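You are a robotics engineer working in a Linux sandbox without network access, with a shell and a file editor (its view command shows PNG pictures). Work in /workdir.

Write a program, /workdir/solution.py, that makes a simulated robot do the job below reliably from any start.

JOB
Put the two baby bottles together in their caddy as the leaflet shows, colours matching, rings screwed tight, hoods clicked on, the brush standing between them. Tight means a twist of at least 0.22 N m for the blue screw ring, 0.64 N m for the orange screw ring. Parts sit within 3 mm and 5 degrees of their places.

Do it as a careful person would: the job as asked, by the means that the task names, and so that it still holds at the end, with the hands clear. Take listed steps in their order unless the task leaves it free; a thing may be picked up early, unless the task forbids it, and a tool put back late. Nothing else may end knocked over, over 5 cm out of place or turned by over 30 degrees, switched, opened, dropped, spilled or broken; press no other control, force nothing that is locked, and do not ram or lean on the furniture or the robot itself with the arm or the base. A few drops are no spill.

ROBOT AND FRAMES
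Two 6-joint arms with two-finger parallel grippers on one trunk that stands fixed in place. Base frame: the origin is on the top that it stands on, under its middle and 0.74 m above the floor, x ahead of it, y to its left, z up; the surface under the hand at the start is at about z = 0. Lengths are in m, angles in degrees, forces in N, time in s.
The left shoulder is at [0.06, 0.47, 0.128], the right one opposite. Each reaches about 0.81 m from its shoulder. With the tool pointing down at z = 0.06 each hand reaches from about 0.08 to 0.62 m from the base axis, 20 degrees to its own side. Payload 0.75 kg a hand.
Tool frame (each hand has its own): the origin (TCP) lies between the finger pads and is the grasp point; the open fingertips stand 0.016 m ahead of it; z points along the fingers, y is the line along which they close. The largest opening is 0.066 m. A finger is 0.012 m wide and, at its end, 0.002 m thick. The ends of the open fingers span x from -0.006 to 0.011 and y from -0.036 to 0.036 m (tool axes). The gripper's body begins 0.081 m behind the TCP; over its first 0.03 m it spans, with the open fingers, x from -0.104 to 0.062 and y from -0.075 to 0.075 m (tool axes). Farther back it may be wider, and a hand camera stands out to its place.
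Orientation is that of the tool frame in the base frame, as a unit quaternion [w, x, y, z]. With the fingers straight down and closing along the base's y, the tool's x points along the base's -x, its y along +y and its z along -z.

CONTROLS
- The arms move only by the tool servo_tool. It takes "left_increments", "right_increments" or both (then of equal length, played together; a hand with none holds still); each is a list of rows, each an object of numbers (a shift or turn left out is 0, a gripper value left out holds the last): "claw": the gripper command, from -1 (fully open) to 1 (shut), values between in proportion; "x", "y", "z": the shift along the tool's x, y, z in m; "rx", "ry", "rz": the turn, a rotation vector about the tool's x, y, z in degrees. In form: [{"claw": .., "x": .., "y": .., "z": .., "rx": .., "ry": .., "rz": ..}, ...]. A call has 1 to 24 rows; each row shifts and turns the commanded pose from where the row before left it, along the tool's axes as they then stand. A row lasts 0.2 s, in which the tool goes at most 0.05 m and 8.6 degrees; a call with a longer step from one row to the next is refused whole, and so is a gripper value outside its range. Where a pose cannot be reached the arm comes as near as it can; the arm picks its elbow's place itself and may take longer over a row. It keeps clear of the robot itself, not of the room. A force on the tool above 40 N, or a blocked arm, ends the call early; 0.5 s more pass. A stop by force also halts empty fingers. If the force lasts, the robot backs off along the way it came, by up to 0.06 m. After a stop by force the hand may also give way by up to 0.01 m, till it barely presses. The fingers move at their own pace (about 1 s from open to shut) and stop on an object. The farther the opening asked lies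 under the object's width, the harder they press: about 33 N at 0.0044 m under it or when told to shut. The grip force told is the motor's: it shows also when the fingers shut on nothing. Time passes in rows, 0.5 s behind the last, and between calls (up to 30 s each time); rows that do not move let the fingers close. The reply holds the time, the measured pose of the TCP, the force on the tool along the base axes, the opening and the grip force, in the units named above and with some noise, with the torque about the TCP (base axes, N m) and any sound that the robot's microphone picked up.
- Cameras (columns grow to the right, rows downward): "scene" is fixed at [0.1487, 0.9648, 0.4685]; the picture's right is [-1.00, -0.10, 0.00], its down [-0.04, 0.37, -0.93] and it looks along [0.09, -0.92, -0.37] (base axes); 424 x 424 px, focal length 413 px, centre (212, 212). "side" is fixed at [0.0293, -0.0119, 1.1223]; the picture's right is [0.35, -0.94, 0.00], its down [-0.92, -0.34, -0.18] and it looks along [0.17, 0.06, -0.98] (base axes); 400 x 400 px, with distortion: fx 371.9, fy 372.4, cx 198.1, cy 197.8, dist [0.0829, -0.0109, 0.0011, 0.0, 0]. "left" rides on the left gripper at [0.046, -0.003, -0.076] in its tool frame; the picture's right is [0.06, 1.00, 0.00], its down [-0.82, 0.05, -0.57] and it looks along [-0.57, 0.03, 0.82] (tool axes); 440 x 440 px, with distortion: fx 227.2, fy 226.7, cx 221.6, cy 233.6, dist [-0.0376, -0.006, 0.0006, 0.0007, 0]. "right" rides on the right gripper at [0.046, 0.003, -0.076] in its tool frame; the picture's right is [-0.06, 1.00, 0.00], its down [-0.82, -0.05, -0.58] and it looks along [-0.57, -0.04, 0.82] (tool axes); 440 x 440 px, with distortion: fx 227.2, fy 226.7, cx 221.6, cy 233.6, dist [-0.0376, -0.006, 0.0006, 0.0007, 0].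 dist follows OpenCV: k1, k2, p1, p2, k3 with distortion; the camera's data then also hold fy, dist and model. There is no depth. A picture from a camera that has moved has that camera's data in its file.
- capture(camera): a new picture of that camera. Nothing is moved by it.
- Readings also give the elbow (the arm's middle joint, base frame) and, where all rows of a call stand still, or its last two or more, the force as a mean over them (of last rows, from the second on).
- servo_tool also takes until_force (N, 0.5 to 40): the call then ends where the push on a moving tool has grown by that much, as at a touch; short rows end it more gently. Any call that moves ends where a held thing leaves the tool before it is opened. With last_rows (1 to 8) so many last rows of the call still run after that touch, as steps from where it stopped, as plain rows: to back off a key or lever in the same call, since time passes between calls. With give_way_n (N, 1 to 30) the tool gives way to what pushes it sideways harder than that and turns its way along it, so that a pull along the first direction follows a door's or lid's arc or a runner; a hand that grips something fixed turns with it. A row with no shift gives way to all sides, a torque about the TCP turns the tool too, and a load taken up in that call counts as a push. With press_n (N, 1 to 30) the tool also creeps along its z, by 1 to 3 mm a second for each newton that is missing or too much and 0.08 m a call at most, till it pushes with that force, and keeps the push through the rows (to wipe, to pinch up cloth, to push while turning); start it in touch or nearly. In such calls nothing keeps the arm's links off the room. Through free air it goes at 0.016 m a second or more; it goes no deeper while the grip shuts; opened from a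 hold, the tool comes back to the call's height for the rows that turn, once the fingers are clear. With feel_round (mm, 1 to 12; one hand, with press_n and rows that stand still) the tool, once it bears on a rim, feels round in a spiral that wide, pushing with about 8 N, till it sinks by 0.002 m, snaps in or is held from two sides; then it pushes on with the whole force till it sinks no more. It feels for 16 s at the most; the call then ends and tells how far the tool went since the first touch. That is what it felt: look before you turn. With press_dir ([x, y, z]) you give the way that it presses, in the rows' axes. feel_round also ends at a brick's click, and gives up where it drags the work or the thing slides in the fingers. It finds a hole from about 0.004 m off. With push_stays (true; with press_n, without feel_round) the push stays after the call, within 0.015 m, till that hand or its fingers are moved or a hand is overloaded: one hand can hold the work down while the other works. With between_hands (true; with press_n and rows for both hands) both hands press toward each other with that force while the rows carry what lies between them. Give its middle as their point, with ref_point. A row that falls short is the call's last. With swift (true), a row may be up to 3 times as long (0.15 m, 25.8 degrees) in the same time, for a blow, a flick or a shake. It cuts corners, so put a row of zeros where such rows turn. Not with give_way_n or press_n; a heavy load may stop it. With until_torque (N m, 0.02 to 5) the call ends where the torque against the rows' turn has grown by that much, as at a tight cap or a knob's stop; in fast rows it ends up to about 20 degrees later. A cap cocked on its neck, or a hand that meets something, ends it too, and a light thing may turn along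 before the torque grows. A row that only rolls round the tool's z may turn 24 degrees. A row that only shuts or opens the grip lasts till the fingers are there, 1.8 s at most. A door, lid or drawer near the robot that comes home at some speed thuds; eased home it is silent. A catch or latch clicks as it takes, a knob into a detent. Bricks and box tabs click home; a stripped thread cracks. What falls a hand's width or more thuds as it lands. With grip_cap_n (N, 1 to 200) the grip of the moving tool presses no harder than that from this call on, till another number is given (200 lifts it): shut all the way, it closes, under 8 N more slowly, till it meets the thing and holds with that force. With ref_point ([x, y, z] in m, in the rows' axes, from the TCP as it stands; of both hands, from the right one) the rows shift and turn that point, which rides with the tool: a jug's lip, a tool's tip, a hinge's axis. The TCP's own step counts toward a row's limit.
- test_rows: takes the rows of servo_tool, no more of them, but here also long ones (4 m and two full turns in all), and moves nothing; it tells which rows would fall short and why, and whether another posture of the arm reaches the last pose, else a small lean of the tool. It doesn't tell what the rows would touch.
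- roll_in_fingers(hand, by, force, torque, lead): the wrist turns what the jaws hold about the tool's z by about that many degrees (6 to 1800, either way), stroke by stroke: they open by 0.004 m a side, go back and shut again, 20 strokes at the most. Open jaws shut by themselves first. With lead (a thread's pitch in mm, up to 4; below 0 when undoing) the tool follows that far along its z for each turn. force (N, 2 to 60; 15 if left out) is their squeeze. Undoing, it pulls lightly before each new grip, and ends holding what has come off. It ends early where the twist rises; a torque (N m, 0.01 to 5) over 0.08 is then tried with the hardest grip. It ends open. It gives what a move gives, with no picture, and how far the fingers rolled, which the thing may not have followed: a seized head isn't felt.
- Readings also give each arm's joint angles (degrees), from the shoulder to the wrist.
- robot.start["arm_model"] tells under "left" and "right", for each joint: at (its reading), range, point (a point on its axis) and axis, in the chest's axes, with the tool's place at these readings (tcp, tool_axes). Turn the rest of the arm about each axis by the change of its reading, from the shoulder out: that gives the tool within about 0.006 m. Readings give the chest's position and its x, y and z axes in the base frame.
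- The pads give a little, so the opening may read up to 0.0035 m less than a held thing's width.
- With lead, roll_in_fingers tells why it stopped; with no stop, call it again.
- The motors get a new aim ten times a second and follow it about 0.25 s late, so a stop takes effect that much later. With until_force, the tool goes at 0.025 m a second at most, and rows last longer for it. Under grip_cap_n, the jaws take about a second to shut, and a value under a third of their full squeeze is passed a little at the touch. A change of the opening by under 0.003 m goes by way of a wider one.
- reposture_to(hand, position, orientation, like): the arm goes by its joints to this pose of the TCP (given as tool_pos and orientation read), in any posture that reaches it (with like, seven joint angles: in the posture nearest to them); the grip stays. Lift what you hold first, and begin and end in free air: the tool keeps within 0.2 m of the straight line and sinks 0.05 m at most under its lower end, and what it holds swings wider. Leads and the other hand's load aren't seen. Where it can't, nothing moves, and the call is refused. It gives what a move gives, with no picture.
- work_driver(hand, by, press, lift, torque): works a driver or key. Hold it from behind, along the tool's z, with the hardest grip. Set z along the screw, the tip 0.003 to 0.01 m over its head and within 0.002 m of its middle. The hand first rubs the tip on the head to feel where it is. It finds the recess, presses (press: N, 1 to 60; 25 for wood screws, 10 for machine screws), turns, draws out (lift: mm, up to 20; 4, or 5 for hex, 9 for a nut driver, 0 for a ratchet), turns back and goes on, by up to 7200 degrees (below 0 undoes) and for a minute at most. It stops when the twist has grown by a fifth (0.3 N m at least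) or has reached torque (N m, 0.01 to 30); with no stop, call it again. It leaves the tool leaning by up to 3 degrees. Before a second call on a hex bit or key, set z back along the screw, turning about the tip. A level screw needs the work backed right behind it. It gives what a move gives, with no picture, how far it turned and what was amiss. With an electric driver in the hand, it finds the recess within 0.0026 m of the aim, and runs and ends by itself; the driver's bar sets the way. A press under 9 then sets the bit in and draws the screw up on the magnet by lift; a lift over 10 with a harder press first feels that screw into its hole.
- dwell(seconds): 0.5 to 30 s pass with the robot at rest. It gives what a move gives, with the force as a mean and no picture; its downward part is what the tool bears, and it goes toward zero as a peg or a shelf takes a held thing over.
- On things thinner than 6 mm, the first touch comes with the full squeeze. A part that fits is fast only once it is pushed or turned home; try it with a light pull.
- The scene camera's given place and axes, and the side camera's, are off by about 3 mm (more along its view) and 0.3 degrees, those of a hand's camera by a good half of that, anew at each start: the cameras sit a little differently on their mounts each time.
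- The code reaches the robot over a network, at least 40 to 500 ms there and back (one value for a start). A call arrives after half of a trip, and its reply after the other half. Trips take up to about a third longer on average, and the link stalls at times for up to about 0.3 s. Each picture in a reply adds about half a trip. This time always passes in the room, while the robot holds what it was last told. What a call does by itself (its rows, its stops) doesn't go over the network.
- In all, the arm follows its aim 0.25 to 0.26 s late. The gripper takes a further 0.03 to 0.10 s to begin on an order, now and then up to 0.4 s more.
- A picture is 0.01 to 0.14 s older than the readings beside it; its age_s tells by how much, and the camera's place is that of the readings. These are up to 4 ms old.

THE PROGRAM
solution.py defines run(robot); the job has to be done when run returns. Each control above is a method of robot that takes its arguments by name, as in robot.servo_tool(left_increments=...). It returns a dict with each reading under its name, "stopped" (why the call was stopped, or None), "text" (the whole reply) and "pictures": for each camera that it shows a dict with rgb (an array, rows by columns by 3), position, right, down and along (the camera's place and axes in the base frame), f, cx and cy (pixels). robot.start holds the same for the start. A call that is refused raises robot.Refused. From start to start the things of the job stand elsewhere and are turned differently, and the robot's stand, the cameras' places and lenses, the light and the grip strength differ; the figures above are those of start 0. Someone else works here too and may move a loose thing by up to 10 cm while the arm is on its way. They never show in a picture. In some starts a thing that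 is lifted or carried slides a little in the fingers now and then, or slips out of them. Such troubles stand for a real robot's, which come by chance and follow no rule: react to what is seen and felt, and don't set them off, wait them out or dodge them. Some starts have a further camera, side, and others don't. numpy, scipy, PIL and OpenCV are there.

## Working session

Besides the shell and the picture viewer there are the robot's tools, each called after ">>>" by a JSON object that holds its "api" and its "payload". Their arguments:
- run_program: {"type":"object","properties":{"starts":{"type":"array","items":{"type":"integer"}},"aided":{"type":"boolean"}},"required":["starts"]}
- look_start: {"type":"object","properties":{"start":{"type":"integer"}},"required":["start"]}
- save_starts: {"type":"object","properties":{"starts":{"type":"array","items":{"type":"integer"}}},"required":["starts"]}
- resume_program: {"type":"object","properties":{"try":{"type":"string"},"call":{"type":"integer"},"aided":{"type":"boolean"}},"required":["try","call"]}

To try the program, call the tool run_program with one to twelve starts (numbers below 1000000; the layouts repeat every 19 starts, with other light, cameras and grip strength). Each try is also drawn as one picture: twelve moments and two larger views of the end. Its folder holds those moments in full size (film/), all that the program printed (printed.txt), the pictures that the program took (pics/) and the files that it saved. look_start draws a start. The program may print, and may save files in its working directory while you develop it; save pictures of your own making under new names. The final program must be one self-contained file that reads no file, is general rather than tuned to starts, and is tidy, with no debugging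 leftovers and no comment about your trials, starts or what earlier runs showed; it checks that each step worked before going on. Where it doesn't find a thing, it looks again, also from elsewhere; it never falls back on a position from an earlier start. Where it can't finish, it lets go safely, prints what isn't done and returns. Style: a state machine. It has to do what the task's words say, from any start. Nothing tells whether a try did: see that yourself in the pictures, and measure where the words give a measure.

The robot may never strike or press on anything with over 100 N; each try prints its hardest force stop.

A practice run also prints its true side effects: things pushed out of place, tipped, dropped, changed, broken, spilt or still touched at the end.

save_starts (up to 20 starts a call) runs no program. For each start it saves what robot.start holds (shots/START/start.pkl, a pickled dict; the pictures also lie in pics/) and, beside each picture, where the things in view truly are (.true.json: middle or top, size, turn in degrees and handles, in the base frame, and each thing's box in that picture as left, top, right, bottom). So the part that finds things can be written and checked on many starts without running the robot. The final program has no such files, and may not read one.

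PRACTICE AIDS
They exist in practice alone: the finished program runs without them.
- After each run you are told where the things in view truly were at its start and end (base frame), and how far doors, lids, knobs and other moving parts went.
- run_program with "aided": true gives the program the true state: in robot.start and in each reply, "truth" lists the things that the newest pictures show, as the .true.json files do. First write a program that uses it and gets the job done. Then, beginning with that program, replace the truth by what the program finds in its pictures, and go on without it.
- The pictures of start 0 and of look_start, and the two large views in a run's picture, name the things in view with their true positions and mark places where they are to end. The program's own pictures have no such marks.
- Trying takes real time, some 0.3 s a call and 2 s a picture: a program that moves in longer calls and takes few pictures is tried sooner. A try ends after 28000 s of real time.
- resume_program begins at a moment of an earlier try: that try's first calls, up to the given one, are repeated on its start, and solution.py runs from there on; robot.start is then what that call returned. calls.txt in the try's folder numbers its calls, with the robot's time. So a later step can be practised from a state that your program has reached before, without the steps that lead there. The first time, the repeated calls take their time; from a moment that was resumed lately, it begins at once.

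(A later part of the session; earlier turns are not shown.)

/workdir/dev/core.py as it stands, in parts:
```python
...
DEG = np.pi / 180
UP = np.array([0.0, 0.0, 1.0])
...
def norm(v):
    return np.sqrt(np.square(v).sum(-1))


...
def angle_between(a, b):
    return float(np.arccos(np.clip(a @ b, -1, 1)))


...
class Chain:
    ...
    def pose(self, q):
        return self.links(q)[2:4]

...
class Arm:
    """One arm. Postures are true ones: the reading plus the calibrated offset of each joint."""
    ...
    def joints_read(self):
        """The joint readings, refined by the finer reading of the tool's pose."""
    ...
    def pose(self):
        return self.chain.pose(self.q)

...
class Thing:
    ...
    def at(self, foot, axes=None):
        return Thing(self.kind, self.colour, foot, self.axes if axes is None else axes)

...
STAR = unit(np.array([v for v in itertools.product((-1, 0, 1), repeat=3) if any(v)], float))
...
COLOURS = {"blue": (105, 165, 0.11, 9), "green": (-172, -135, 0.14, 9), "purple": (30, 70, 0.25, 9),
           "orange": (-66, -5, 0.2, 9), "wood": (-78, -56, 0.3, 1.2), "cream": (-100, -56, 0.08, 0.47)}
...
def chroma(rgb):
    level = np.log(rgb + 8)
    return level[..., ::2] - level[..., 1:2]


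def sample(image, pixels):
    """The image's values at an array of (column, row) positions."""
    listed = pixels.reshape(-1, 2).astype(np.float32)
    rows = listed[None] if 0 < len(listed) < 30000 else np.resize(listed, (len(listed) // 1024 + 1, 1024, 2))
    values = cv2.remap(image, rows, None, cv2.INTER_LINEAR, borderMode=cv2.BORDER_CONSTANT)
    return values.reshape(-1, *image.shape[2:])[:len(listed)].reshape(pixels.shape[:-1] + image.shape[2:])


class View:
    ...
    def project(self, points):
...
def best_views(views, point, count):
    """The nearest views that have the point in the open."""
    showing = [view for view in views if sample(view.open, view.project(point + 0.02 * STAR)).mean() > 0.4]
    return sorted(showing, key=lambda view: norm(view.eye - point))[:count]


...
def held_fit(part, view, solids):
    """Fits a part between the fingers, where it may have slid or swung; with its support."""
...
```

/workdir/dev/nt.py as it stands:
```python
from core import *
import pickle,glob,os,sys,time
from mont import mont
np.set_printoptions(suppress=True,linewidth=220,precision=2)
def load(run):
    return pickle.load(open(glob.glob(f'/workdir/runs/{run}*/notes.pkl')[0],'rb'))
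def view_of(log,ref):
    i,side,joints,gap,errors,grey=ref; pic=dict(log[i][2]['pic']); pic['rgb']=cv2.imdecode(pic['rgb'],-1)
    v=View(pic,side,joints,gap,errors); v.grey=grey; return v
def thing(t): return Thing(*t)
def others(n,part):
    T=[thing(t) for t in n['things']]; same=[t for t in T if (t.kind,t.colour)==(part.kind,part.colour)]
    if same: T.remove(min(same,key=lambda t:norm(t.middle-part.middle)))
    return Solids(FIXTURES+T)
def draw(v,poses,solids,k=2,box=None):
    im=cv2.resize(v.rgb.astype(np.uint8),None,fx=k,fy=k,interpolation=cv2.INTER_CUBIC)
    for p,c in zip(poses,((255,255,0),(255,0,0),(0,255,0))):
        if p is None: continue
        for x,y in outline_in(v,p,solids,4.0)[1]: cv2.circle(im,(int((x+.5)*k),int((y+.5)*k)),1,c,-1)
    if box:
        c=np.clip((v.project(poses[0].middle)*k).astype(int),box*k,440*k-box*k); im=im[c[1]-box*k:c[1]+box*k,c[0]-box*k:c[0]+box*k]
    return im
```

View /workdir/v/a.png

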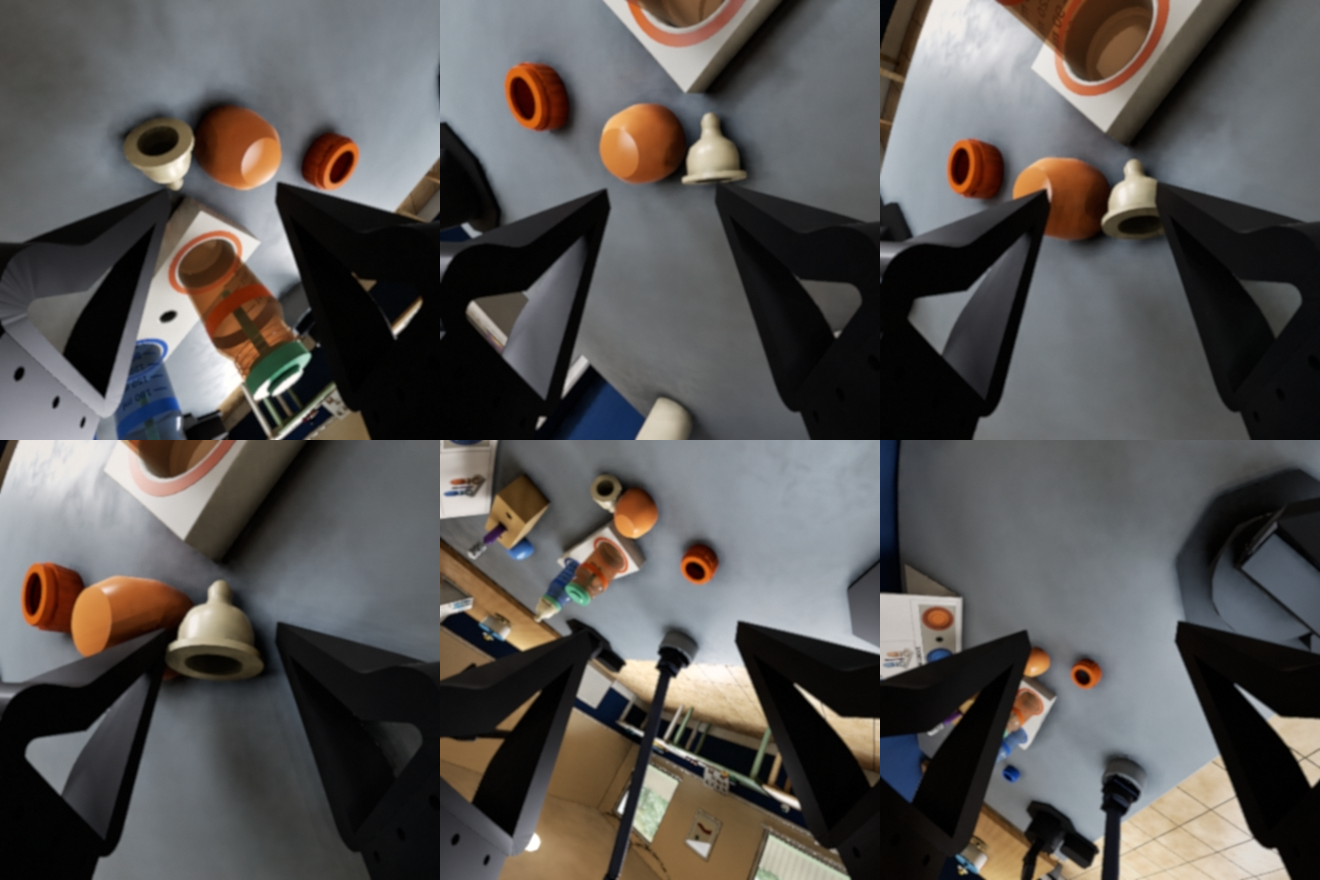

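```bash
cd /workdir; for s in 19 20 24; do echo == $s; sed -n '/CHAOS drop purple/,$p' runs/031_start$s/out.txt | grep -v "caddy [0-9]\|^recover\|^choose\|^approach\|^grasp\|^carry\|^put_down\|^check\|STOP.*asked" | cut -c1-150 | head -52; done
```

```text
== 19
   CHAOS drop purple brush row 10 [100.7, -140.2, 512.4]
  TROUBLE chaos
search  [call 606 pic 131 t=1195 real 2271] ('brush', None)
  plan purple brush right tilt 90 cost 2.2 seat [147.5, -21.3, 8.3]
    confirm pic 140 sup 0.77 shift [-0.3, -1.3, -1.9] err [-0.5, 0.0, -1.6] tilt 89.2/90
    confirm pic 141 sup 0.84 shift [0.1, -0.2, 1.2] err [-0.4, -0.2, -0.5] tilt 89.3/90
    gap 0.0147 foot in tool [108.5, 0.0, 10.2]
  TROUBLE the right arm finds no free way
    held pic 142 sup 0.79 shift [1.5, 0.2, -4.4] swing 1.6 gap 0.0147 err [-3.0, 0.1, -1.9] tilt 2.2/1
    held pic 143 sup 0.89 shift [0.2, 0.1, 0.0] swing 0.2 gap 0.0147 err [-3.3, -0.2, -2.6] tilt 0.4/1
    lowered [-0.2, 2.4, -9.4] left 19.5 foot off [3.3, 5.0, 19.9] F [-0.1  1.1  1.4]
    held pic 144 sup 0.85 shift [-0.3, -0.5, -0.7] swing 2.2 gap 0.0147 err [-2.8, -0.3, -1.7] tilt 2.7/1
    lowered [-0.5, 1.5, -9.5] left 19.3 foot off [1.7, 1.8, 19.5] F [-0.2  1.2  2.3]
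    held pic 145 sup 0.87 shift [0.1, -0.6, -0.2] swing 1.1 gap 0.0147 err [-3.1, 0.2, -2.6] tilt 2.7/1
    lowered [-0.2, 0.0, -26.7] left -1.9 foot off [-4.5, -1.2, -2.2] F [-0.9 -3.2  5.3]
    in_seat pic 147 sup 0.65 shift [0.4, 0.3, -0.9] err [0.6, 0.7, -0.9] tilt 1.5/0
    seated off [-0.0, 0.3, 0.0] err [0.2, 0.7, -0.0] tilt 0.0/0
finish  [call 673 pic 147 t=1318 real 2507] ('brush', None)
END calls 674 pics 147 real 2514 cpu 114 moves/pics [2139.  244.]
== 20
   CHAOS drop purple brush row 4 [259.0, -46.2, 222.7]
  TROUBLE chaos
    in_seat pic 155 sup 0.54 shift [30.9, -6.4, -2.8] err [-6.0, 0.5, -24.8] tilt 0.4/0
  TROUBLE the purple brush does not sit in its place
  plan purple brush right tilt 0 cost 1.9 seat [296.8, -52.5, 84.0]
    confirm pic 156 sup 0.35 shift [-0.1, 4.8, -0.0] err [-0.3, 5.0, -22.0] tilt 0.2/0
    confirm pic 157 sup 0.38 shift [-0.5, 0.2, 0.0] err [-0.9, 5.2, -22.0] tilt 0.1/0
    gap 0.0149 foot in tool [0.4, 0.0, 115.0]
    held pic 158 sup 0.02 shift [1.1, -0.1, -0.1] swing 0.2 gap 0.0149 err [-1.8, 4.2, -22.1] tilt 0.2/1
    held pic 159 sup 0.02 shift [1.7, -0.3, -0.0] swing 0.7 gap 0.0149 err [-0.6, 3.7, -22.8] tilt 0.7/0
    lowered [0.7, 1.5, -30.6] left -0.5 foot off [0.6, 1.8, -0.5] F [0.  1.1 9.3]
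    in_seat pic 161 sup 0.00
  TROUBLE the purple brush does not sit in its place
search  [call 734 pic 161 t=1432 real 2656] ('brush', None)
  plan purple brush left tilt 120 cost 1.6 RELAY [182.1, -71.0, 8.4]
    confirm pic 170 sup 0.63 shift [3.4, -6.9, -1.3] err [18.5, -46.2, -1.0] tilt 89.2/90
  plan purple brush left tilt 120 cost 1.6 RELAY [185.5, -77.9, 7.0]
    confirm pic 171 sup 0.70 shift [-1.1, 1.8, -1.2] err [17.5, -44.4, -2.2] tilt 89.2/90
    confirm pic 172 sup 0.52 shift [5.5, -12.5, 0.4] err [22.9, -56.9, -1.8] tilt 89.3/90
    gap 0.0148 foot in tool [14.1, 0.0, 5.0]
    held pic 173 sup 0.43 shift [-0.6, 0.3, 1.7] swing -1.0 gap 0.0148 err [47.3, 19.0, 1.4] tilt 88.8/89
    held pic 174 sup 0.44 shift [0.2, 0.3, 1.2] swing -0.7 gap 0.0148 err [48.1, 18.9, -0.9] tilt 89.0/88
    lowered [0.8, -0.5, -9.2] left -4.0 foot off [0.8, -0.9, -0.0] F [-0.  -0.9  1.3]
    confirm pic 176 sup 0.70 shift [-7.4, -2.5, 1.1] err [40.6, 16.1, 1.6] tilt 89.7/90
  plan purple brush left tilt 75 cost 1.9 seat [247.6, 162.5, 9.6]
    confirm pic 177 sup 0.89 shift [-2.9, -1.0, 0.5] err [37.8, 15.2, 2.2] tilt 89.7/90
    confirm pic 178 sup 0.85 shift [-0.5, -0.2, 1.6] err [37.2, 15.0, 3.8] tilt 89.8/90
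    gap 0.0147 foot in tool [105.4, -0.0, 36.9]
   STOP 785 stopped in row 6 (left hand): the held thing left the tool; the commanded pose is now the measured one
  TROUBLE left arm: stopped in row 6 (left hand): the held thing left the tool
search  [call 785 pic 178 t=1533 real 2831] ('brush', None)
  plan purple brush left tilt 75 cost 2.0 seat [207.7, 147.3, 9.7]
    confirm pic 187 sup 0.88 shift [1.4, 0.2, -0.5] err [-0.9, 0.1, 1.2] tilt 89.3/90
    confirm pic 188 sup 0.67 shift [0.6, 0.3, 2.5] err [-0.3, 0.4, 3.7] tilt 89.4/90
    gap 0.0144 foot in tool [107.2, -0.0, 36.3]
  TROUBLE the left arm finds no free way
  TROUBLE the left arm finds no free way
    held pic 189 sup 0.76 shift [-0.0, -0.3, 0.1] swing 1.3 gap 0.0144 err [-3.2, 1.3, -0.8] tilt 2.0/1
    held pic 190 sup 0.76 shift [0.1, -0.1, -0.5] swing 0.7 gap 0.0144 err [-3.9, 2.0, 0.0] tilt 0.9/1
    lowered [1.3, -1.8, -9.2] left 21.1 foot off [5.5, -3.3, 21.4] F [-0.5 -0.3  0.5]
    held pic 191 sup 0.67 shift [0.2, 0.6, -1.3] swing 1.1 gap 0.0144 err [-2.9, 1.9, -0.4] tilt 1.9/2
    lowered [-0.4, -0.2, -29.3] left -0.4 foot off [-0.1, 0.3, -0.4] F [-1.3  1.   4.2]
    in_seat pic 193 sup 0.76 shift [0.2, -0.4, 0.2] err [0.6, 0.2, 0.2] tilt 0.9/0
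    seated off [0.2, -0.4, 0.0] err [0.5, 0.3, -0.0] tilt 0.0/0
finish  [call 840 pic 193 t=1643 real 3020] ('brush', None)
END calls 841 pics 193 real 3025 cpu 196 moves/pics [2493.  311.]
== 24
   CHAOS drop purple brush row 1 [333.3, -128.0, 242.2]
  TROUBLE chaos
search  [call 598 pic 106 t=1214 real 2472] ('brush', None)
  plan purple brush right tilt 0 cost 1.5 seat [387.3, -158.9, 81.8]
    confirm pic 115 sup 0.31 shift [-0.6, 2.4, 0.0] err [-1.1, 3.1, -0.2] tilt 0.5/0
    confirm pic 117 sup 0.68 shift [0.2, 0.5, 0.0] err [-0.4, 1.3, -0.2] tilt 0.9/0
    confirm pic 118 sup 0.43 shift [-0.5, 1.3, 0.0] err [-0.8, 2.6, -0.2] tilt 1.0/0
    gap 0.0144 foot in tool [2.0, -0.0, 113.1]
    held pic 119 sup 0.44 shift [-0.5, 0.1, -0.0] swing 0.8 gap 0.0143 err [0.2, 1.7, -0.4] tilt 1.0/1
    held pic 120 sup 0.36 shift [-0.4, 0.2, 0.0] swing -0.0 gap 0.0143 err [-0.1, 1.3, 0.0] tilt 0.4/2
    lowered [-0.7, 3.6, -9.8] left 21.2 foot off [-0.0, 5.7, 21.2] F [-1.   0.4  2.4]
    held pic 121 sup 0.26 shift [-1.6, 0.0, 0.0] swing -1.2 gap 0.0143 err [-0.1, 1.7, 0.1] tilt 1.3/6
    lowered [-1.7, -0.2, -9.0] left 21.4 foot off [-1.8, -0.7, 21.4] F [-1.1 -2.6  0. ]
    held pic 122 sup 0.19 shift [-1.4, -0.0, -0.0] swing -0.8 gap 0.0143 err [0.3, 0.8, -0.6] tilt 0.9/7
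    lowered [-1.7, 3.9, -10.2] left 20.1 foot off [-1.2, 7.4, 20.2] F [0.4 0.1 1.4]
    held pic 123 sup 0.10 shift [-1.0, 0.2, -0.0] swing -0.3 gap 0.0144 err [0.1, 1.4, -1.0] tilt 0.4/10
    lowered [-0.7, 2.0, -8.5] left 20.7 foot off [-1.1, 1.8, 20.7] F [-0.8 -0.6 -0.4]
  TROUBLE the purple brush does not go down to its place
    held pic 124 sup 0.02 shift [0.5, -0.2, -0.0] swing -0.3 gap 0.0144 err [-2.3, -3.3, -1.6] tilt 1.7/13
    held pic 125 sup 0.01 shift [0.8, 0.0, 0.1] swing 1.4 gap 0.0144 err [-2.6, -3.7, -1.6] tilt 1.6/11
    lowered [-0.9, -3.0, -9.8] left 20.6 foot off [-0.9, -2.9, 20.6] F [-1.4 -2.9 -1.2]
    held pic 126 sup 0.01 shift [0.4, -0.0, 0.0] swing 0.7 gap 0.0144 err [-2.3, -2.9, -1.5] tilt 1.2/10
    lowered [0.1, -1.4, -8.3] left 20.9 foot off [-0.1, -1.4, 20.9] F [-1.6 -2.9 -0.9]
    held pic 127 sup 0.00 shift [-0.1, 0.1, 0.0] swing -0.1 gap 0.0144 err [-2.3, -3.1, -1.6] tilt 0.5/10
    lowered [-1.4, -3.7, -9.5] left 20.6 foot off [-3.7, -8.0, 20.7] F [-1.1 -2.9 -0.5]
    held pic 128 sup 0.01 shift [0.8, -0.1, 0.1] swing 1.2 gap 0.0144 err [-2.1, -2.9, -1.4] tilt 1.5/9
    lowered [-0.2, -1.8, -9.6] left 21.1 foot off [-0.8, -3.5, 21.1] F [-0.5 -2.6 -1.5]
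  TROUBLE the purple brush does not go down to its place
    held pic 129 sup 0.12 shift [-1.7, -0.7, -0.1] swing -0.8 gap 0.0144 err [-0.6, 0.2, -0.8] tilt 2.1/9
    held pic 130 sup 0.08 shift [-1.3, -0.6, -0.1] swing -0.6 gap 0.0144 err [-0.3, -0.5, -1.1] tilt 1.4/8
    lowered [-1.1, -3.4, -9.0] left 20.6 foot off [-0.8, -4.1, 20.6] F [-1.5 -2.7 -0.9]
    held pic 131 sup 0.15 shift [-1.0, -0.6, -0.1] swing -0.9 gap 0.0144 err [-0.1, 0.5, -0.7] tilt 1.0/6
    lowered [0.2, 0.3, -9.9] left 20.9 foot off [0.1, -0.5, 20.9] F [ 0.8 -2.3 -1.8]
    held pic 132 sup 0.18 shift [-0.3, -0.4, 0.1] swing 0.8 gap 0.0144 err [-0.2, -0.8, -1.6] tilt 1.1/4
    lowered [-0.5, -0.2, -31.8] left -0.9 foot off [-1.6, -3.1, -0.9] F [-0.2  0.4  8.5]
    in_seat pic 134 sup 0.70 shift [0.6, -0.0, 0.8] err [-0.1, -0.1, 0.8] tilt 0.3/0
    seated off [0.5, -0.0, 0.0] err [-0.1, -0.1, -0.0] tilt 0.0/0
finish  [call 741 pic 134 t=1463 real 2926] ('brush', None)
END calls 742 pics 134 real 2931 cpu 104 moves/pics [2532.  277.]
```

```bash
cd /workdir/dev; cat > t45.py <<'E'
from nt import *
log,notes=load(sys.argv[1]); want=list(map(int,sys.argv[2:]))
idx=[i for i,(n,k,r) in enumerate(log) if n=='capture']; ims=[]
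for w in want:
    n=[n for n in notes if n['views'][-1][0]==idx[w-1]][-1]
    v=view_of(log,n['views'][-1]); part=thing(n['part']); fit=n['fit'] and thing(n['fit'])
    foot=part.at(part.foot-part.axis*(part.shape.height/2-0.02))
    im=draw(v,[part,fit],others(n,part),k=4); c=np.clip((v.project(part.foot+part.axis*.02)*4).astype(int),220,1540)
    ims.append(im[c[1]-220:c[1]+220,c[0]-220:c[0]+220])
while len(ims)%3: ims.append(ims[0]*0)
cv2.imwrite('/workdir/v/a.png',np.vstack([np.hstack(ims[i:i+3]) for i in range(0,len(ims),3)])[...,::-1])
E
python3 t45.py 031_start24 119 120 121 123 125 132; grep -h -A14 "plan purple" ../runs/02[89]*/out.txt ../runs/030*/out.txt | grep "plan\|lowered\|held" | cut -c1-140 | head -70
```

```text
  plan purple brush right tilt -75 cost 2.9 seat [426.8, -13.1, 81.9]
    held pic 80 sup 0.64 shift [1.6, -0.4, 2.2] swing 0.9 gap 0.0141 err [-1.1, 0.3, 0.5] tilt 0.7/1
    held pic 81 sup 0.62 shift [-0.3, -0.8, 1.5] swing -0.9 gap 0.0139 err [0.2, -0.4, 0.6] tilt 1.3/1
    lowered [-0.1, -0.6, -29.5] left 0.5 foot off [0.9, -0.6, 0.3] F [-0.8  0.6  3.3]
  plan purple brush right tilt -10 cost 1.8 seat [360.2, -6.0, 81.9]
    held pic 82 sup 0.04 shift [-1.2, 0.4, -0.2] swing 0.5 gap 0.0142 err [0.6, 0.1, -0.1] tilt 0.3/1
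    held pic 83 sup 0.01 shift [0.0, 0.1, -0.0] swing -0.2 gap 0.0142 err [1.4, -0.9, -0.3] tilt 0.4/1
    lowered [0.3, -0.4, -30.3] left -0.7 foot off [0.5, -0.4, -0.7] F [-0.   0.7  4.8]
  plan purple brush right tilt -10 cost 1.8 seat [406.8, -27.3, 81.9]
    held pic 91 sup 0.28 shift [-2.4, 0.4, -0.4] swing -0.6 gap 0.0147 err [-1.0, -2.4, -0.0] tilt 0.9/0
    held pic 92 sup 0.21 shift [-0.2, -0.0, -0.0] swing 0.1 gap 0.0147 err [-1.4, -2.8, 0.2] tilt 0.4/1
    lowered [1.1, 4.1, -11.5] left 21.7 foot off [2.1, 7.8, 21.8] F [0.  0.5 2.4]
  plan purple brush right tilt -60 cost 2.2 seat [437.3, -29.0, 81.9]
    held pic 89 sup 0.62 shift [2.1, -1.1, 1.9] swing 1.1 gap 0.0147 err [0.2, -0.1, -0.6] tilt 0.7/1
    held pic 90 sup 0.59 shift [0.5, -0.9, -0.3] swing -0.3 gap 0.0147 err [0.6, -0.4, 0.4] tilt 0.8/1
    lowered [0.4, -0.4, -32.3] left 0.2 foot off [0.5, -0.0, 0.1] F [-0.7 -0.7  4.4]
  plan purple brush right tilt -10 cost 1.9 seat [370.2, -21.0, 81.8]
    held pic 91 sup 0.28 shift [0.8, 0.3, 0.3] swing 0.4 gap 0.0146 err [-0.1, -2.3, 0.2] tilt 0.5/0
    held pic 92 sup 0.27 shift [1.3, 0.2, 0.2] swing -0.3 gap 0.0146 err [-1.0, -0.9, -0.1] tilt 0.4/1
    lowered [0.2, 2.0, -29.9] left 0.1 foot off [-0.1, 3.0, 0.1] F [-0.8 -0.4  6. ]
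  plan purple brush right tilt 0 cost 0.9 seat [290.2, -95.8, 81.9]
    held pic 81 sup 0.48 shift [1.2, -0.4, -0.1] swing -0.5 gap 0.0147 err [-1.4, -0.9, 0.5] tilt 0.5/1
    held pic 82 sup 0.43 shift [-0.5, -0.5, 0.0] swing 0.2 gap 0.0147 err [-0.8, 0.1, 0.8] tilt 0.2/1
    lowered [0.2, 0.1, -29.4] left 0.5 foot off [-0.0, 0.7, 0.5] F [-0.5 -0.4  5.5]
  plan purple brush left tilt 0 cost 1.4 seat [437.6, 107.8, 81.9]
    held pic 81 sup 0.32 shift [0.7, 0.2, -0.2] swing -1.0 gap 0.0144 err [-1.2, 0.9, -0.8] tilt 0.6/0
    held pic 82 sup 0.25 shift [-0.5, 0.3, -0.0] swing -0.1 gap 0.0144 err [-1.2, 0.2, -0.3] tilt 0.4/1
    lowered [0.6, -1.0, -30.5] left -0.5 foot off [0.5, -0.8, -0.4] F [-0.8  1.5  5.5]
```

View /workdir/v/a.png

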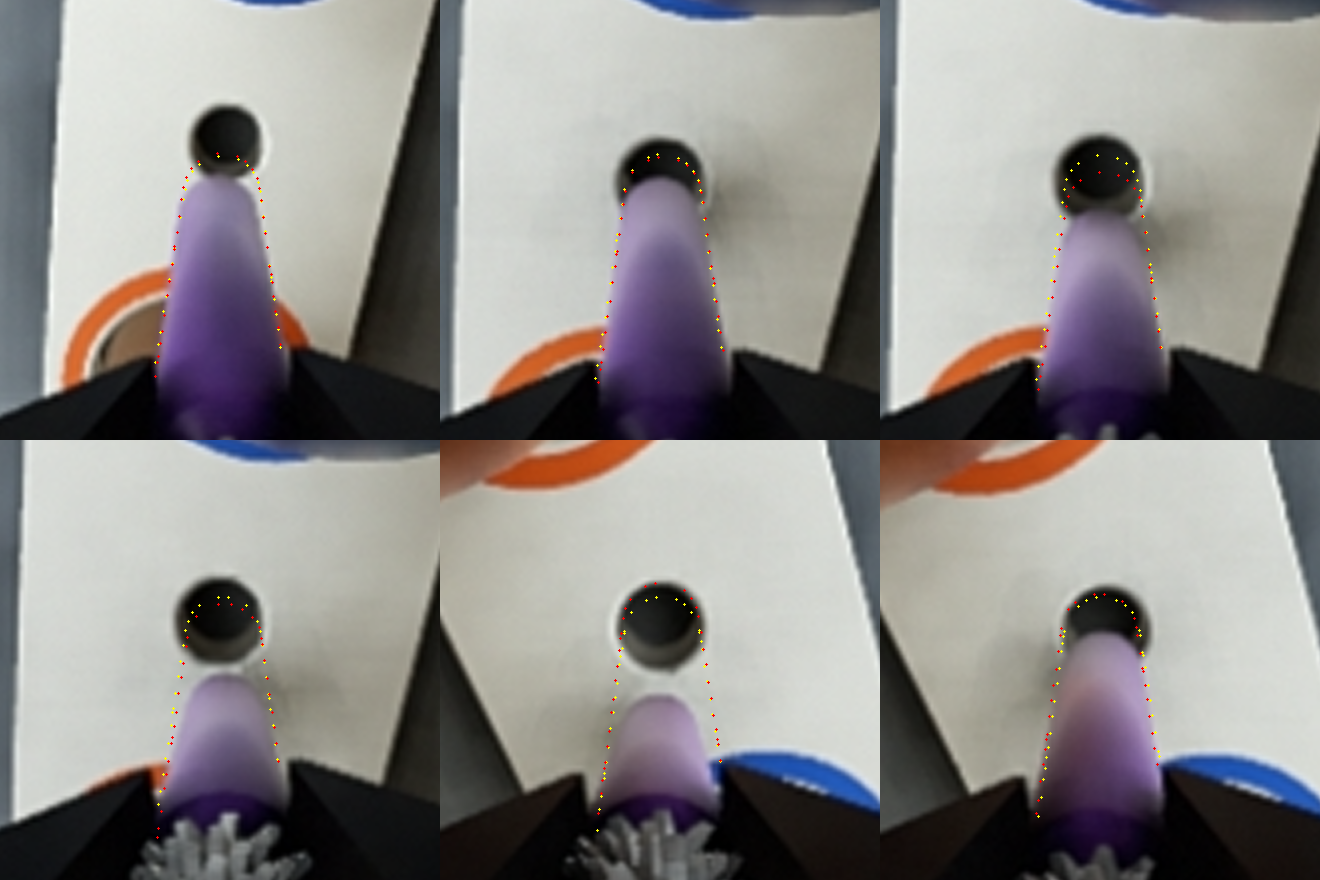

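```bash
cd /workdir/dev; export OMP_NUM_THREADS=1 OPENBLAS_NUM_THREADS=1; cat > t46.py <<'E'
from nt import *
import core
runs=sorted(glob.glob('/workdir/runs/02[89]_*/notes.pkl')+glob.glob('/workdir/runs/03[01]_*/notes.pkl'))
cases=[]
for f in runs:
    log,notes=pickle.load(open(f,'rb')); idx=[i for i,(n,k,r) in enumerate(log) if n=='capture']
    for n in notes:
        if n['kind']=='held' and n['part'][0]=='brush':
            cases.append((f.split('/')[-2],idx.index(n['views'][0][0])+1,n,log[n['views'][0][0]]))
pickle.dump(cases,open('/workdir/v/brush.pkl','wb')); print(len(cases))
E
python3 t46.py; cat > t47.py <<'E'
from nt import *
import core
cases=pickle.load(open('/workdir/v/brush.pkl','rb'))
for name,pic,n,entry in cases:
    part=thing(n['part']); out=[]
    t=[t for t in n['truth'] if 'brush' in t['name']]
    for w in map(float,sys.argv[1:]):
        core.COLOURS['purple']=(25,75,w,9)
        v=view_of({n['views'][0][0]:entry},n['views'][0]); pose,sup=held_fit(part,v,others(n,part))
        out.append('%.2f %s tilt %4.1f'%(sup,np.round(v.tool[1].T@(pose.foot-part.foot)*1000,1),angle_between(pose.axis,UP)/DEG))
    px=v.project(pose.foot+pose.axis*.012); r,b=chroma(sample(v.rgb,px[None]))[0]-v.grey
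    print(name[4:],pic,'true',t[0]['tilt'] if t else '','hue %.0f sat %.2f'%(np.arctan2(b,r)/DEG,np.hypot(r,b)),' | '.join(out))
E
python3 t47.py 0.25 0.1 | cut -c1-170
```

```text
42
start12 80 true 1 hue 56 sat 0.56 0.69 [ 2.7 -0.4  2.8] tilt  0.8 | 0.77 [ 3.  -0.3  2.5] tilt  0.9
start12 81 true 1 hue 54 sat 0.55 0.61 [-0.3 -0.7  0.1] tilt  1.0 | 0.75 [ 0.4 -0.5 -0.4] tilt  0.6
start14 82 true 1 hue 5 sat 0.11 0.05 [-0.8  0.5 -0.1] tilt  0.2 | 0.24 [0.7 1.1 0. ] tilt  0.6
start14 83 true 1 hue 8 sat 0.10 0.01 [-0.2  0.1 -0.1] tilt  0.4 | 0.20 [-0.1  0.2 -0. ] tilt  0.1
start15 91 true 0 hue 63 sat 0.19 0.26 [-3.1  0.5 -0.5] tilt  0.9 | 0.52 [-0.5  1.7 -0. ] tilt  0.2
start15 92 true 1 hue 54 sat 0.16 0.21 [-0.1 -0.1 -0. ] tilt  0.4 | 0.51 [2.5 0.9 0.5] tilt  1.1
start15 93 true 3 hue 48 sat 0.15 0.10 [1.5 0.3 0.4] tilt  1.4 | 0.54 [-3.2  0.1 -0.9] tilt  1.9
start16 89 true 1 hue 53 sat 0.40 0.62 [ 2.8 -1.2  3.1] tilt  0.7 | 0.59 [ 2.3 -1.1  2.8] tilt  0.5
start16 90 true 1 hue 51 sat 0.40 0.64 [ 0.3 -1.1 -0.7] tilt  0.8 | 0.67 [ 0.3 -1.1 -0.8] tilt  0.7
start17 91 true 0 hue 61 sat 0.23 0.28 [1.3 0.4 0.4] tilt  0.5 | 0.64 [2.7 1.1 0.2] tilt  0.4
start17 92 true 1 hue 56 sat 0.21 0.28 [0.9 0.3 0.1] tilt  0.4 | 0.69 [1.8 0.7 0.1] tilt  0.4
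start18 81 true 1 hue 47 sat 0.28 0.51 [ 0.6 -0.7 -0.1] tilt  0.5 | 0.59 [ 0.6 -0.7 -0.1] tilt  0.6
start18 82 true 1 hue 47 sat 0.31 0.47 [-0.2 -0.8  0. ] tilt  0.2 | 0.57 [-0.3 -0.7  0.2] tilt  0.3
start4 81 true 0 hue 61 sat 0.22 0.31 [-0.6  0.2 -0.2] tilt  0.6 | 0.79 [-0.9  0.3 -0.7] tilt  0.8
start4 82 true 1 hue 53 sat 0.19 0.25 [-0.6  0.4 -0. ] tilt  0.4 | 0.78 [-0.4  0.5 -0.6] tilt  0.3
start19 142 true 1 hue 7 sat 0.05 0.80 [ 1.4 -0.  -6.5] tilt  2.2 | 0.80 [ 1.4 -0.  -6.5] tilt  2.2
start19 143 true 1 hue 7 sat 0.05 0.89 [ 0.2  0.2 -0.3] tilt  0.4 | 0.89 [ 0.2  0.2 -0.3] tilt  0.4
start19 144 true 1 hue 7 sat 0.05 0.84 [-0.4 -1.7 -3.7] tilt  2.7 | 0.83 [-0.4 -1.6 -3.8] tilt  2.7
start19 145 true 1 hue 7 sat 0.05 0.87 [-0.1 -1.3 -1.6] tilt  2.7 | 0.86 [-0.1 -1.3 -1.7] tilt  2.7
start20 158 true 1 hue -1 sat 0.25 0.09 [ 3.5  0.1 -0. ] tilt  0.2 | 0.15 [ 4.5  0.2 -0. ] tilt  0.6
start20 159 true 0 hue 2 sat 0.20 0.05 [ 2.6 -0.1 -0. ] tilt  0.4 | 0.14 [ 2.6  0.4 -0.1] tilt  0.2
start20 173 true 89 hue 51 sat 1.04 0.43 [0.  0.3 2.8] tilt 88.8 | 0.51 [0.1 0.2 2.2] tilt 88.7
start20 174 true 88 hue 51 sat 1.15 0.44 [0.6 0.5 2. ] tilt 89.0 | 0.49 [ 0.8 -0.2 -1.5] tilt 89.6
start20 189 true 1 hue 155 sat 0.03 0.76 [ 0.4 -0.5 -1.6] tilt  2.0 | 0.76 [ 0.4 -0.5 -1.6] tilt  2.0
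start20 190 true 1 hue 155 sat 0.03 0.76 [ 0.3 -0.2 -1.4] tilt  0.9 | 0.76 [ 0.3 -0.2 -1.4] tilt  0.9
start20 191 true 2 hue 155 sat 0.03 0.67 [ 0.5  1.8 -2.7] tilt  1.8 | 0.67 [ 0.5  1.8 -2.7] tilt  1.8
start24 119 true 1 hue 60 sat 0.27 0.44 [ 0.6 -0.2 -0. ] tilt  1.0 | 0.73 [-3.  -0.7 -0.8] tilt  1.7
start24 120 true 2 hue 52 sat 0.23 0.36 [-0.5  0.2  0. ] tilt  0.4 | 0.71 [-4.  -0.3 -0.8] tilt  2.2
start24 121 true 6 hue 40 sat 0.20 0.26 [-3.2  0.1  0. ] tilt  1.3 | 0.56 [-5.3 -0.1  8.9] tilt  2.5
start24 122 true 7 hue 37 sat 0.21 0.19 [-2.4  0.  -0. ] tilt  0.9 | 0.36 [-4.4 -0.2 -0.1] tilt  1.9
start24 123 true 10 hue 47 sat 0.19 0.10 [-1.4  0.3 -0. ] tilt  0.4 | 0.69 [-14.8  -0.6  -1.9] tilt 10.4
start24 124 true 13 hue -49 sat 0.07 0.05 [-0.  -0.1 -0. ] tilt  1.5 | 0.06 [ 0.1 -0.2 -0.1] tilt  1.6
start24 125 true 11 hue -64 sat 0.07 0.01 [2.6 0.  0.1] tilt  1.6 | 0.01 [ 2.6 -0.   0.1] tilt  1.6
start24 126 true 10 hue -84 sat 0.10 0.01 [1.2 0.  0.1] tilt  1.2 | 0.01 [ 1.2 -0.1  0.1] tilt  1.2
start24 127 true 10 hue -58 sat 0.09 0.01 [-0.3  0.   0. ] tilt  0.5 | 0.01 [-0.3  0.   0. ] tilt  0.5
start24 128 true 9 hue -67 sat 0.08 0.01 [ 2.3 -0.   0.1] tilt  1.6 | 0.02 [ 2.1 -0.2  0.2] tilt  1.7
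start24 129 true 9 hue 11 sat 0.20 0.13 [-2.7 -0.9 -0.2] tilt  2.3 | 0.15 [-2.7 -0.9 -0.2] tilt  2.3
start24 130 true 8 hue 29 sat 0.18 0.11 [-2.2 -0.7 -0.1] tilt  1.3 | 0.16 [-2.6 -0.8 -0.1] tilt  1.6
start24 131 true 6 hue 28 sat 0.20 0.16 [-2.3 -0.8 -0.1] tilt  1.0 | 0.20 [-2.4 -0.8 -0.1] tilt  1.1
start24 132 true 4 hue 30 sat 0.17 0.19 [ 0.6 -0.5  0.2] tilt  1.2 | 0.21 [ 0.7 -0.5  0.2] tilt  1.2
start27 167 true 1 hue 1 sat 0.26 0.24 [0.9 1.2 0.1] tilt  0.4 | 0.29 [ 1.5  1.4 -0. ] tilt  0.4
start27 168 true 1 hue 6 sat 0.20 0.30 [2.  0.4 0. ] tilt  0.7 | 0.42 [ 2.1  0.5 -0. ] tilt  0.7
```

```bash
cd /workdir/dev; cat > t48.py <<'E'
from nt import *
ims=[]
for a in sys.argv[1:]:
    run,w=a.split(':'); w=int(w); log,notes=load(run)
    idx=[i for i,(n,k,r) in enumerate(log) if n=='capture']
    n=[n for n in notes if n['views'][-1][0]==idx[w-1]][-1]
    v=view_of(log,n['views'][-1]); part=thing(n['part']); fit=n['fit'] and thing(n['fit'])
    ims.append(draw(v,[fit or part],others(n,part),k=2,box=110))
while len(ims)%3: ims.append(ims[0]*0)
cv2.imwrite('/workdir/v/a.png',np.vstack([np.hstack(ims[i:i+3]) for i in range(0,len(ims),3)])[...,::-1])
E
python3 t48.py 031_start20:170 031_start20:176 031_start20:187 031_start19:140 031_start20:155 031_start20:159;  sed -n '/CHAOS drop purple/,$p' ../runs/031_start27/out.txt | grep "plan\|lowered\|confirm\|CHAOS" | cut -c1-140 | head
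```

```text
   CHAOS drop purple brush row 3 [410.0, -84.2, 202.2]
  plan purple brush right tilt 0 cost 2.2 seat [428.0, -96.2, 81.8]
    confirm pic 163 sup 0.30 shift [-1.4, -4.3, -0.0] err [-0.8, -3.2, -0.2] tilt 0.3/0
    confirm pic 165 sup 0.65 shift [-0.5, 0.0, 0.0] err [0.1, 1.2, -0.2] tilt 1.0/0
    confirm pic 166 sup 0.30 shift [0.4, 0.3, -0.0] err [0.5, 1.5, -0.2] tilt 0.7/0
    lowered [0.3, 0.5, -31.7] left -0.7 foot off [0.3, 0.8, -0.7] F [-0.  -0.4  5.8]
```

View /workdir/v/a.png

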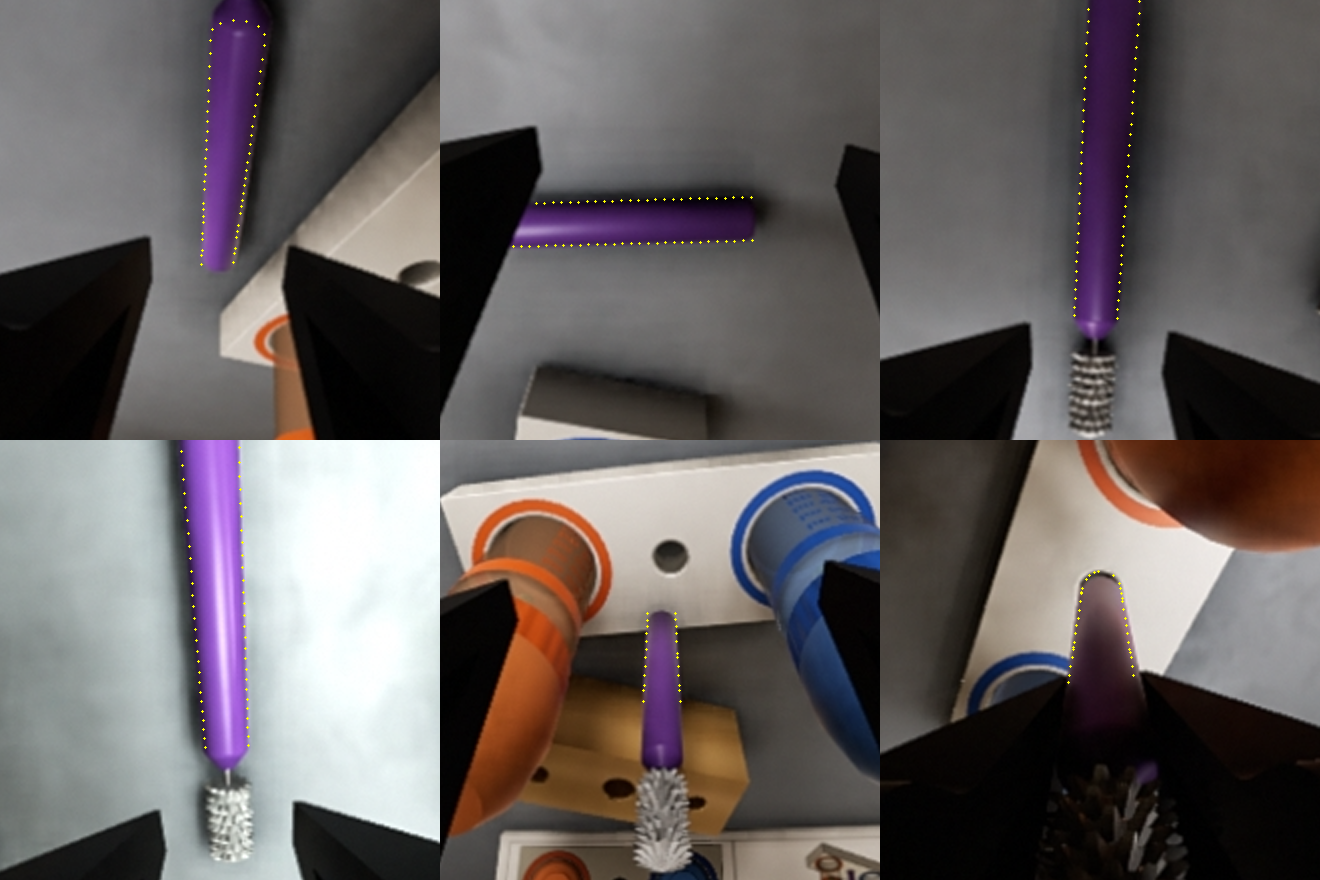

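```bash
cd /workdir/dev; export OMP_NUM_THREADS=1 OPENBLAS_NUM_THREADS=1; cat t38.py | head -30; cat > t49.py <<'E'
from nt import *
import core
def tour_views(log,notes,first,last):
    idx=[i for i,(n,k,r) in enumerate(log) if n=='capture']; refs={}
    for n in notes:
        for v in n['views']: refs[v[1]]=v
    out=[]
    for w in range(first,last+1):
        i=idx[w-1]; side=log[i][1]['camera']
        st=[r for n,k,r in log[:i+1] if 'left_tool_pos' in r][-1]
        class L: state=st
        a=Arm(L,side)
        out.append(view_of(log,(i,side,a.joints_read(),a.gap,refs[side][4],refs[side][5])))
    return out
def rough(pose,views):
    line=pose.foot+np.outer(np.linspace(0.116,0.156,21),pose.axis); pts=line+0.005*STAR[:,None]
    out=[]
    for v in best_views(views,line[10],5):
        w=np.log(sample(v.white,v.project(pts))+.05)
        out.append((np.median(np.abs(np.diff(w))),np.std(w),norm(v.eye-line[10])))
    return np.array(out).T
if __name__=='__main__':
  for run,a,b,c in (('031_start20',162,169,170),('031_start20',179,186,187),('031_start19',132,139,140)):
    log,notes=load(run); views=tour_views(log,notes,a,b); idx=[i for i,(n,k,r) in enumerate(log) if n=='capture']
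    n=[n for n in notes if n['views'][-1][0]==idx[c-1]][-1]; p=thing(n['part'])
    q=p.at(p.foot+0.112*p.axis,p.axes*[1,-1,-1])
    print(run,a); np.set_printoptions(precision=3)
    for x in (p,q): print(rough(x,views))
E
python3 t49.py
```

```text
"""replays the first survey of runs and compares with truth"""
from t34 import *
class F: start=None
def raw_views(log,idx):
    out=[]; F.start=log[0][2]; k=Link(F)
    for i,(nm,a,r) in enumerate(log):
        if 'left_tool_pos' in r: k.state=r
        if i in idx: s=a['camera']; out.append(view_of(log,(i,s,k.arms[s].joints_read(),k.arms[s].gap,np.zeros(17),np.zeros(2))))
    return out
def surveyed(log):
    caps=[i for i,l in enumerate(log) if l[0]=='capture'][:16]; V=raw_views(log,caps)
    for sd in SIDES:
        g=np.median(np.vstack([v.table_chroma() for v in V if v.side==sd]),0)
        for v in V:
            if v.side==sd: v.grey=g
    c=Calibration(V); ok=c.solve(); sc=Scene(); sc.caddy=c.caddy; t=time.time(); k=sc.take_stock(V); return sc,c,V,ok and k,time.time()-t,[t for i in caps for t in log[i][2].get('truth',[])]
if __name__=='__main__':
  for run in sys.argv[1:]:
    log,notes=load(run); sc,c,V,ok,dt,T=surveyed(log); n=dict(truth=T,gauge=notes[0]['gauge'])
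    print(run,ok,'%.0fs'%dt,[round(norm(p.middle-truth_of(n,p))*1000) if p.foot is not None else None for p in sc.parts])
031_start20 162
[[0.012 0.006 0.028 0.023 0.013]
 [0.086 0.312 0.575 0.089 0.151]
 [0.34  0.411 0.437 0.451 0.454]]
[[0.082 0.122 0.081 0.1   0.063]
 [0.325 0.29  0.317 0.455 0.438]
 [0.372 0.396 0.497 0.525 0.568]]
031_start20 179
[[0.149 0.121 0.111 0.092 0.082]
 [0.343 1.161 0.287 0.427 0.311]
 [0.344 0.381 0.413 0.417 0.422]]
[[0.009 0.01  0.01  0.011 0.009]
 [0.265 0.383 0.232 0.222 0.366]
 [0.354 0.364 0.414 0.416 0.431]]
031_start19 132
[[0.132 0.073 0.086 0.107 0.066]
 [0.258 0.222 0.279 0.396 0.24 ]
 [0.336 0.371 0.417 0.46  0.476]]
[[0.005 0.004 0.004 0.004 0.005]
 [0.094 0.147 0.162 0.183 0.278]
 [0.382 0.413 0.464 0.577 0.6  ]]
```

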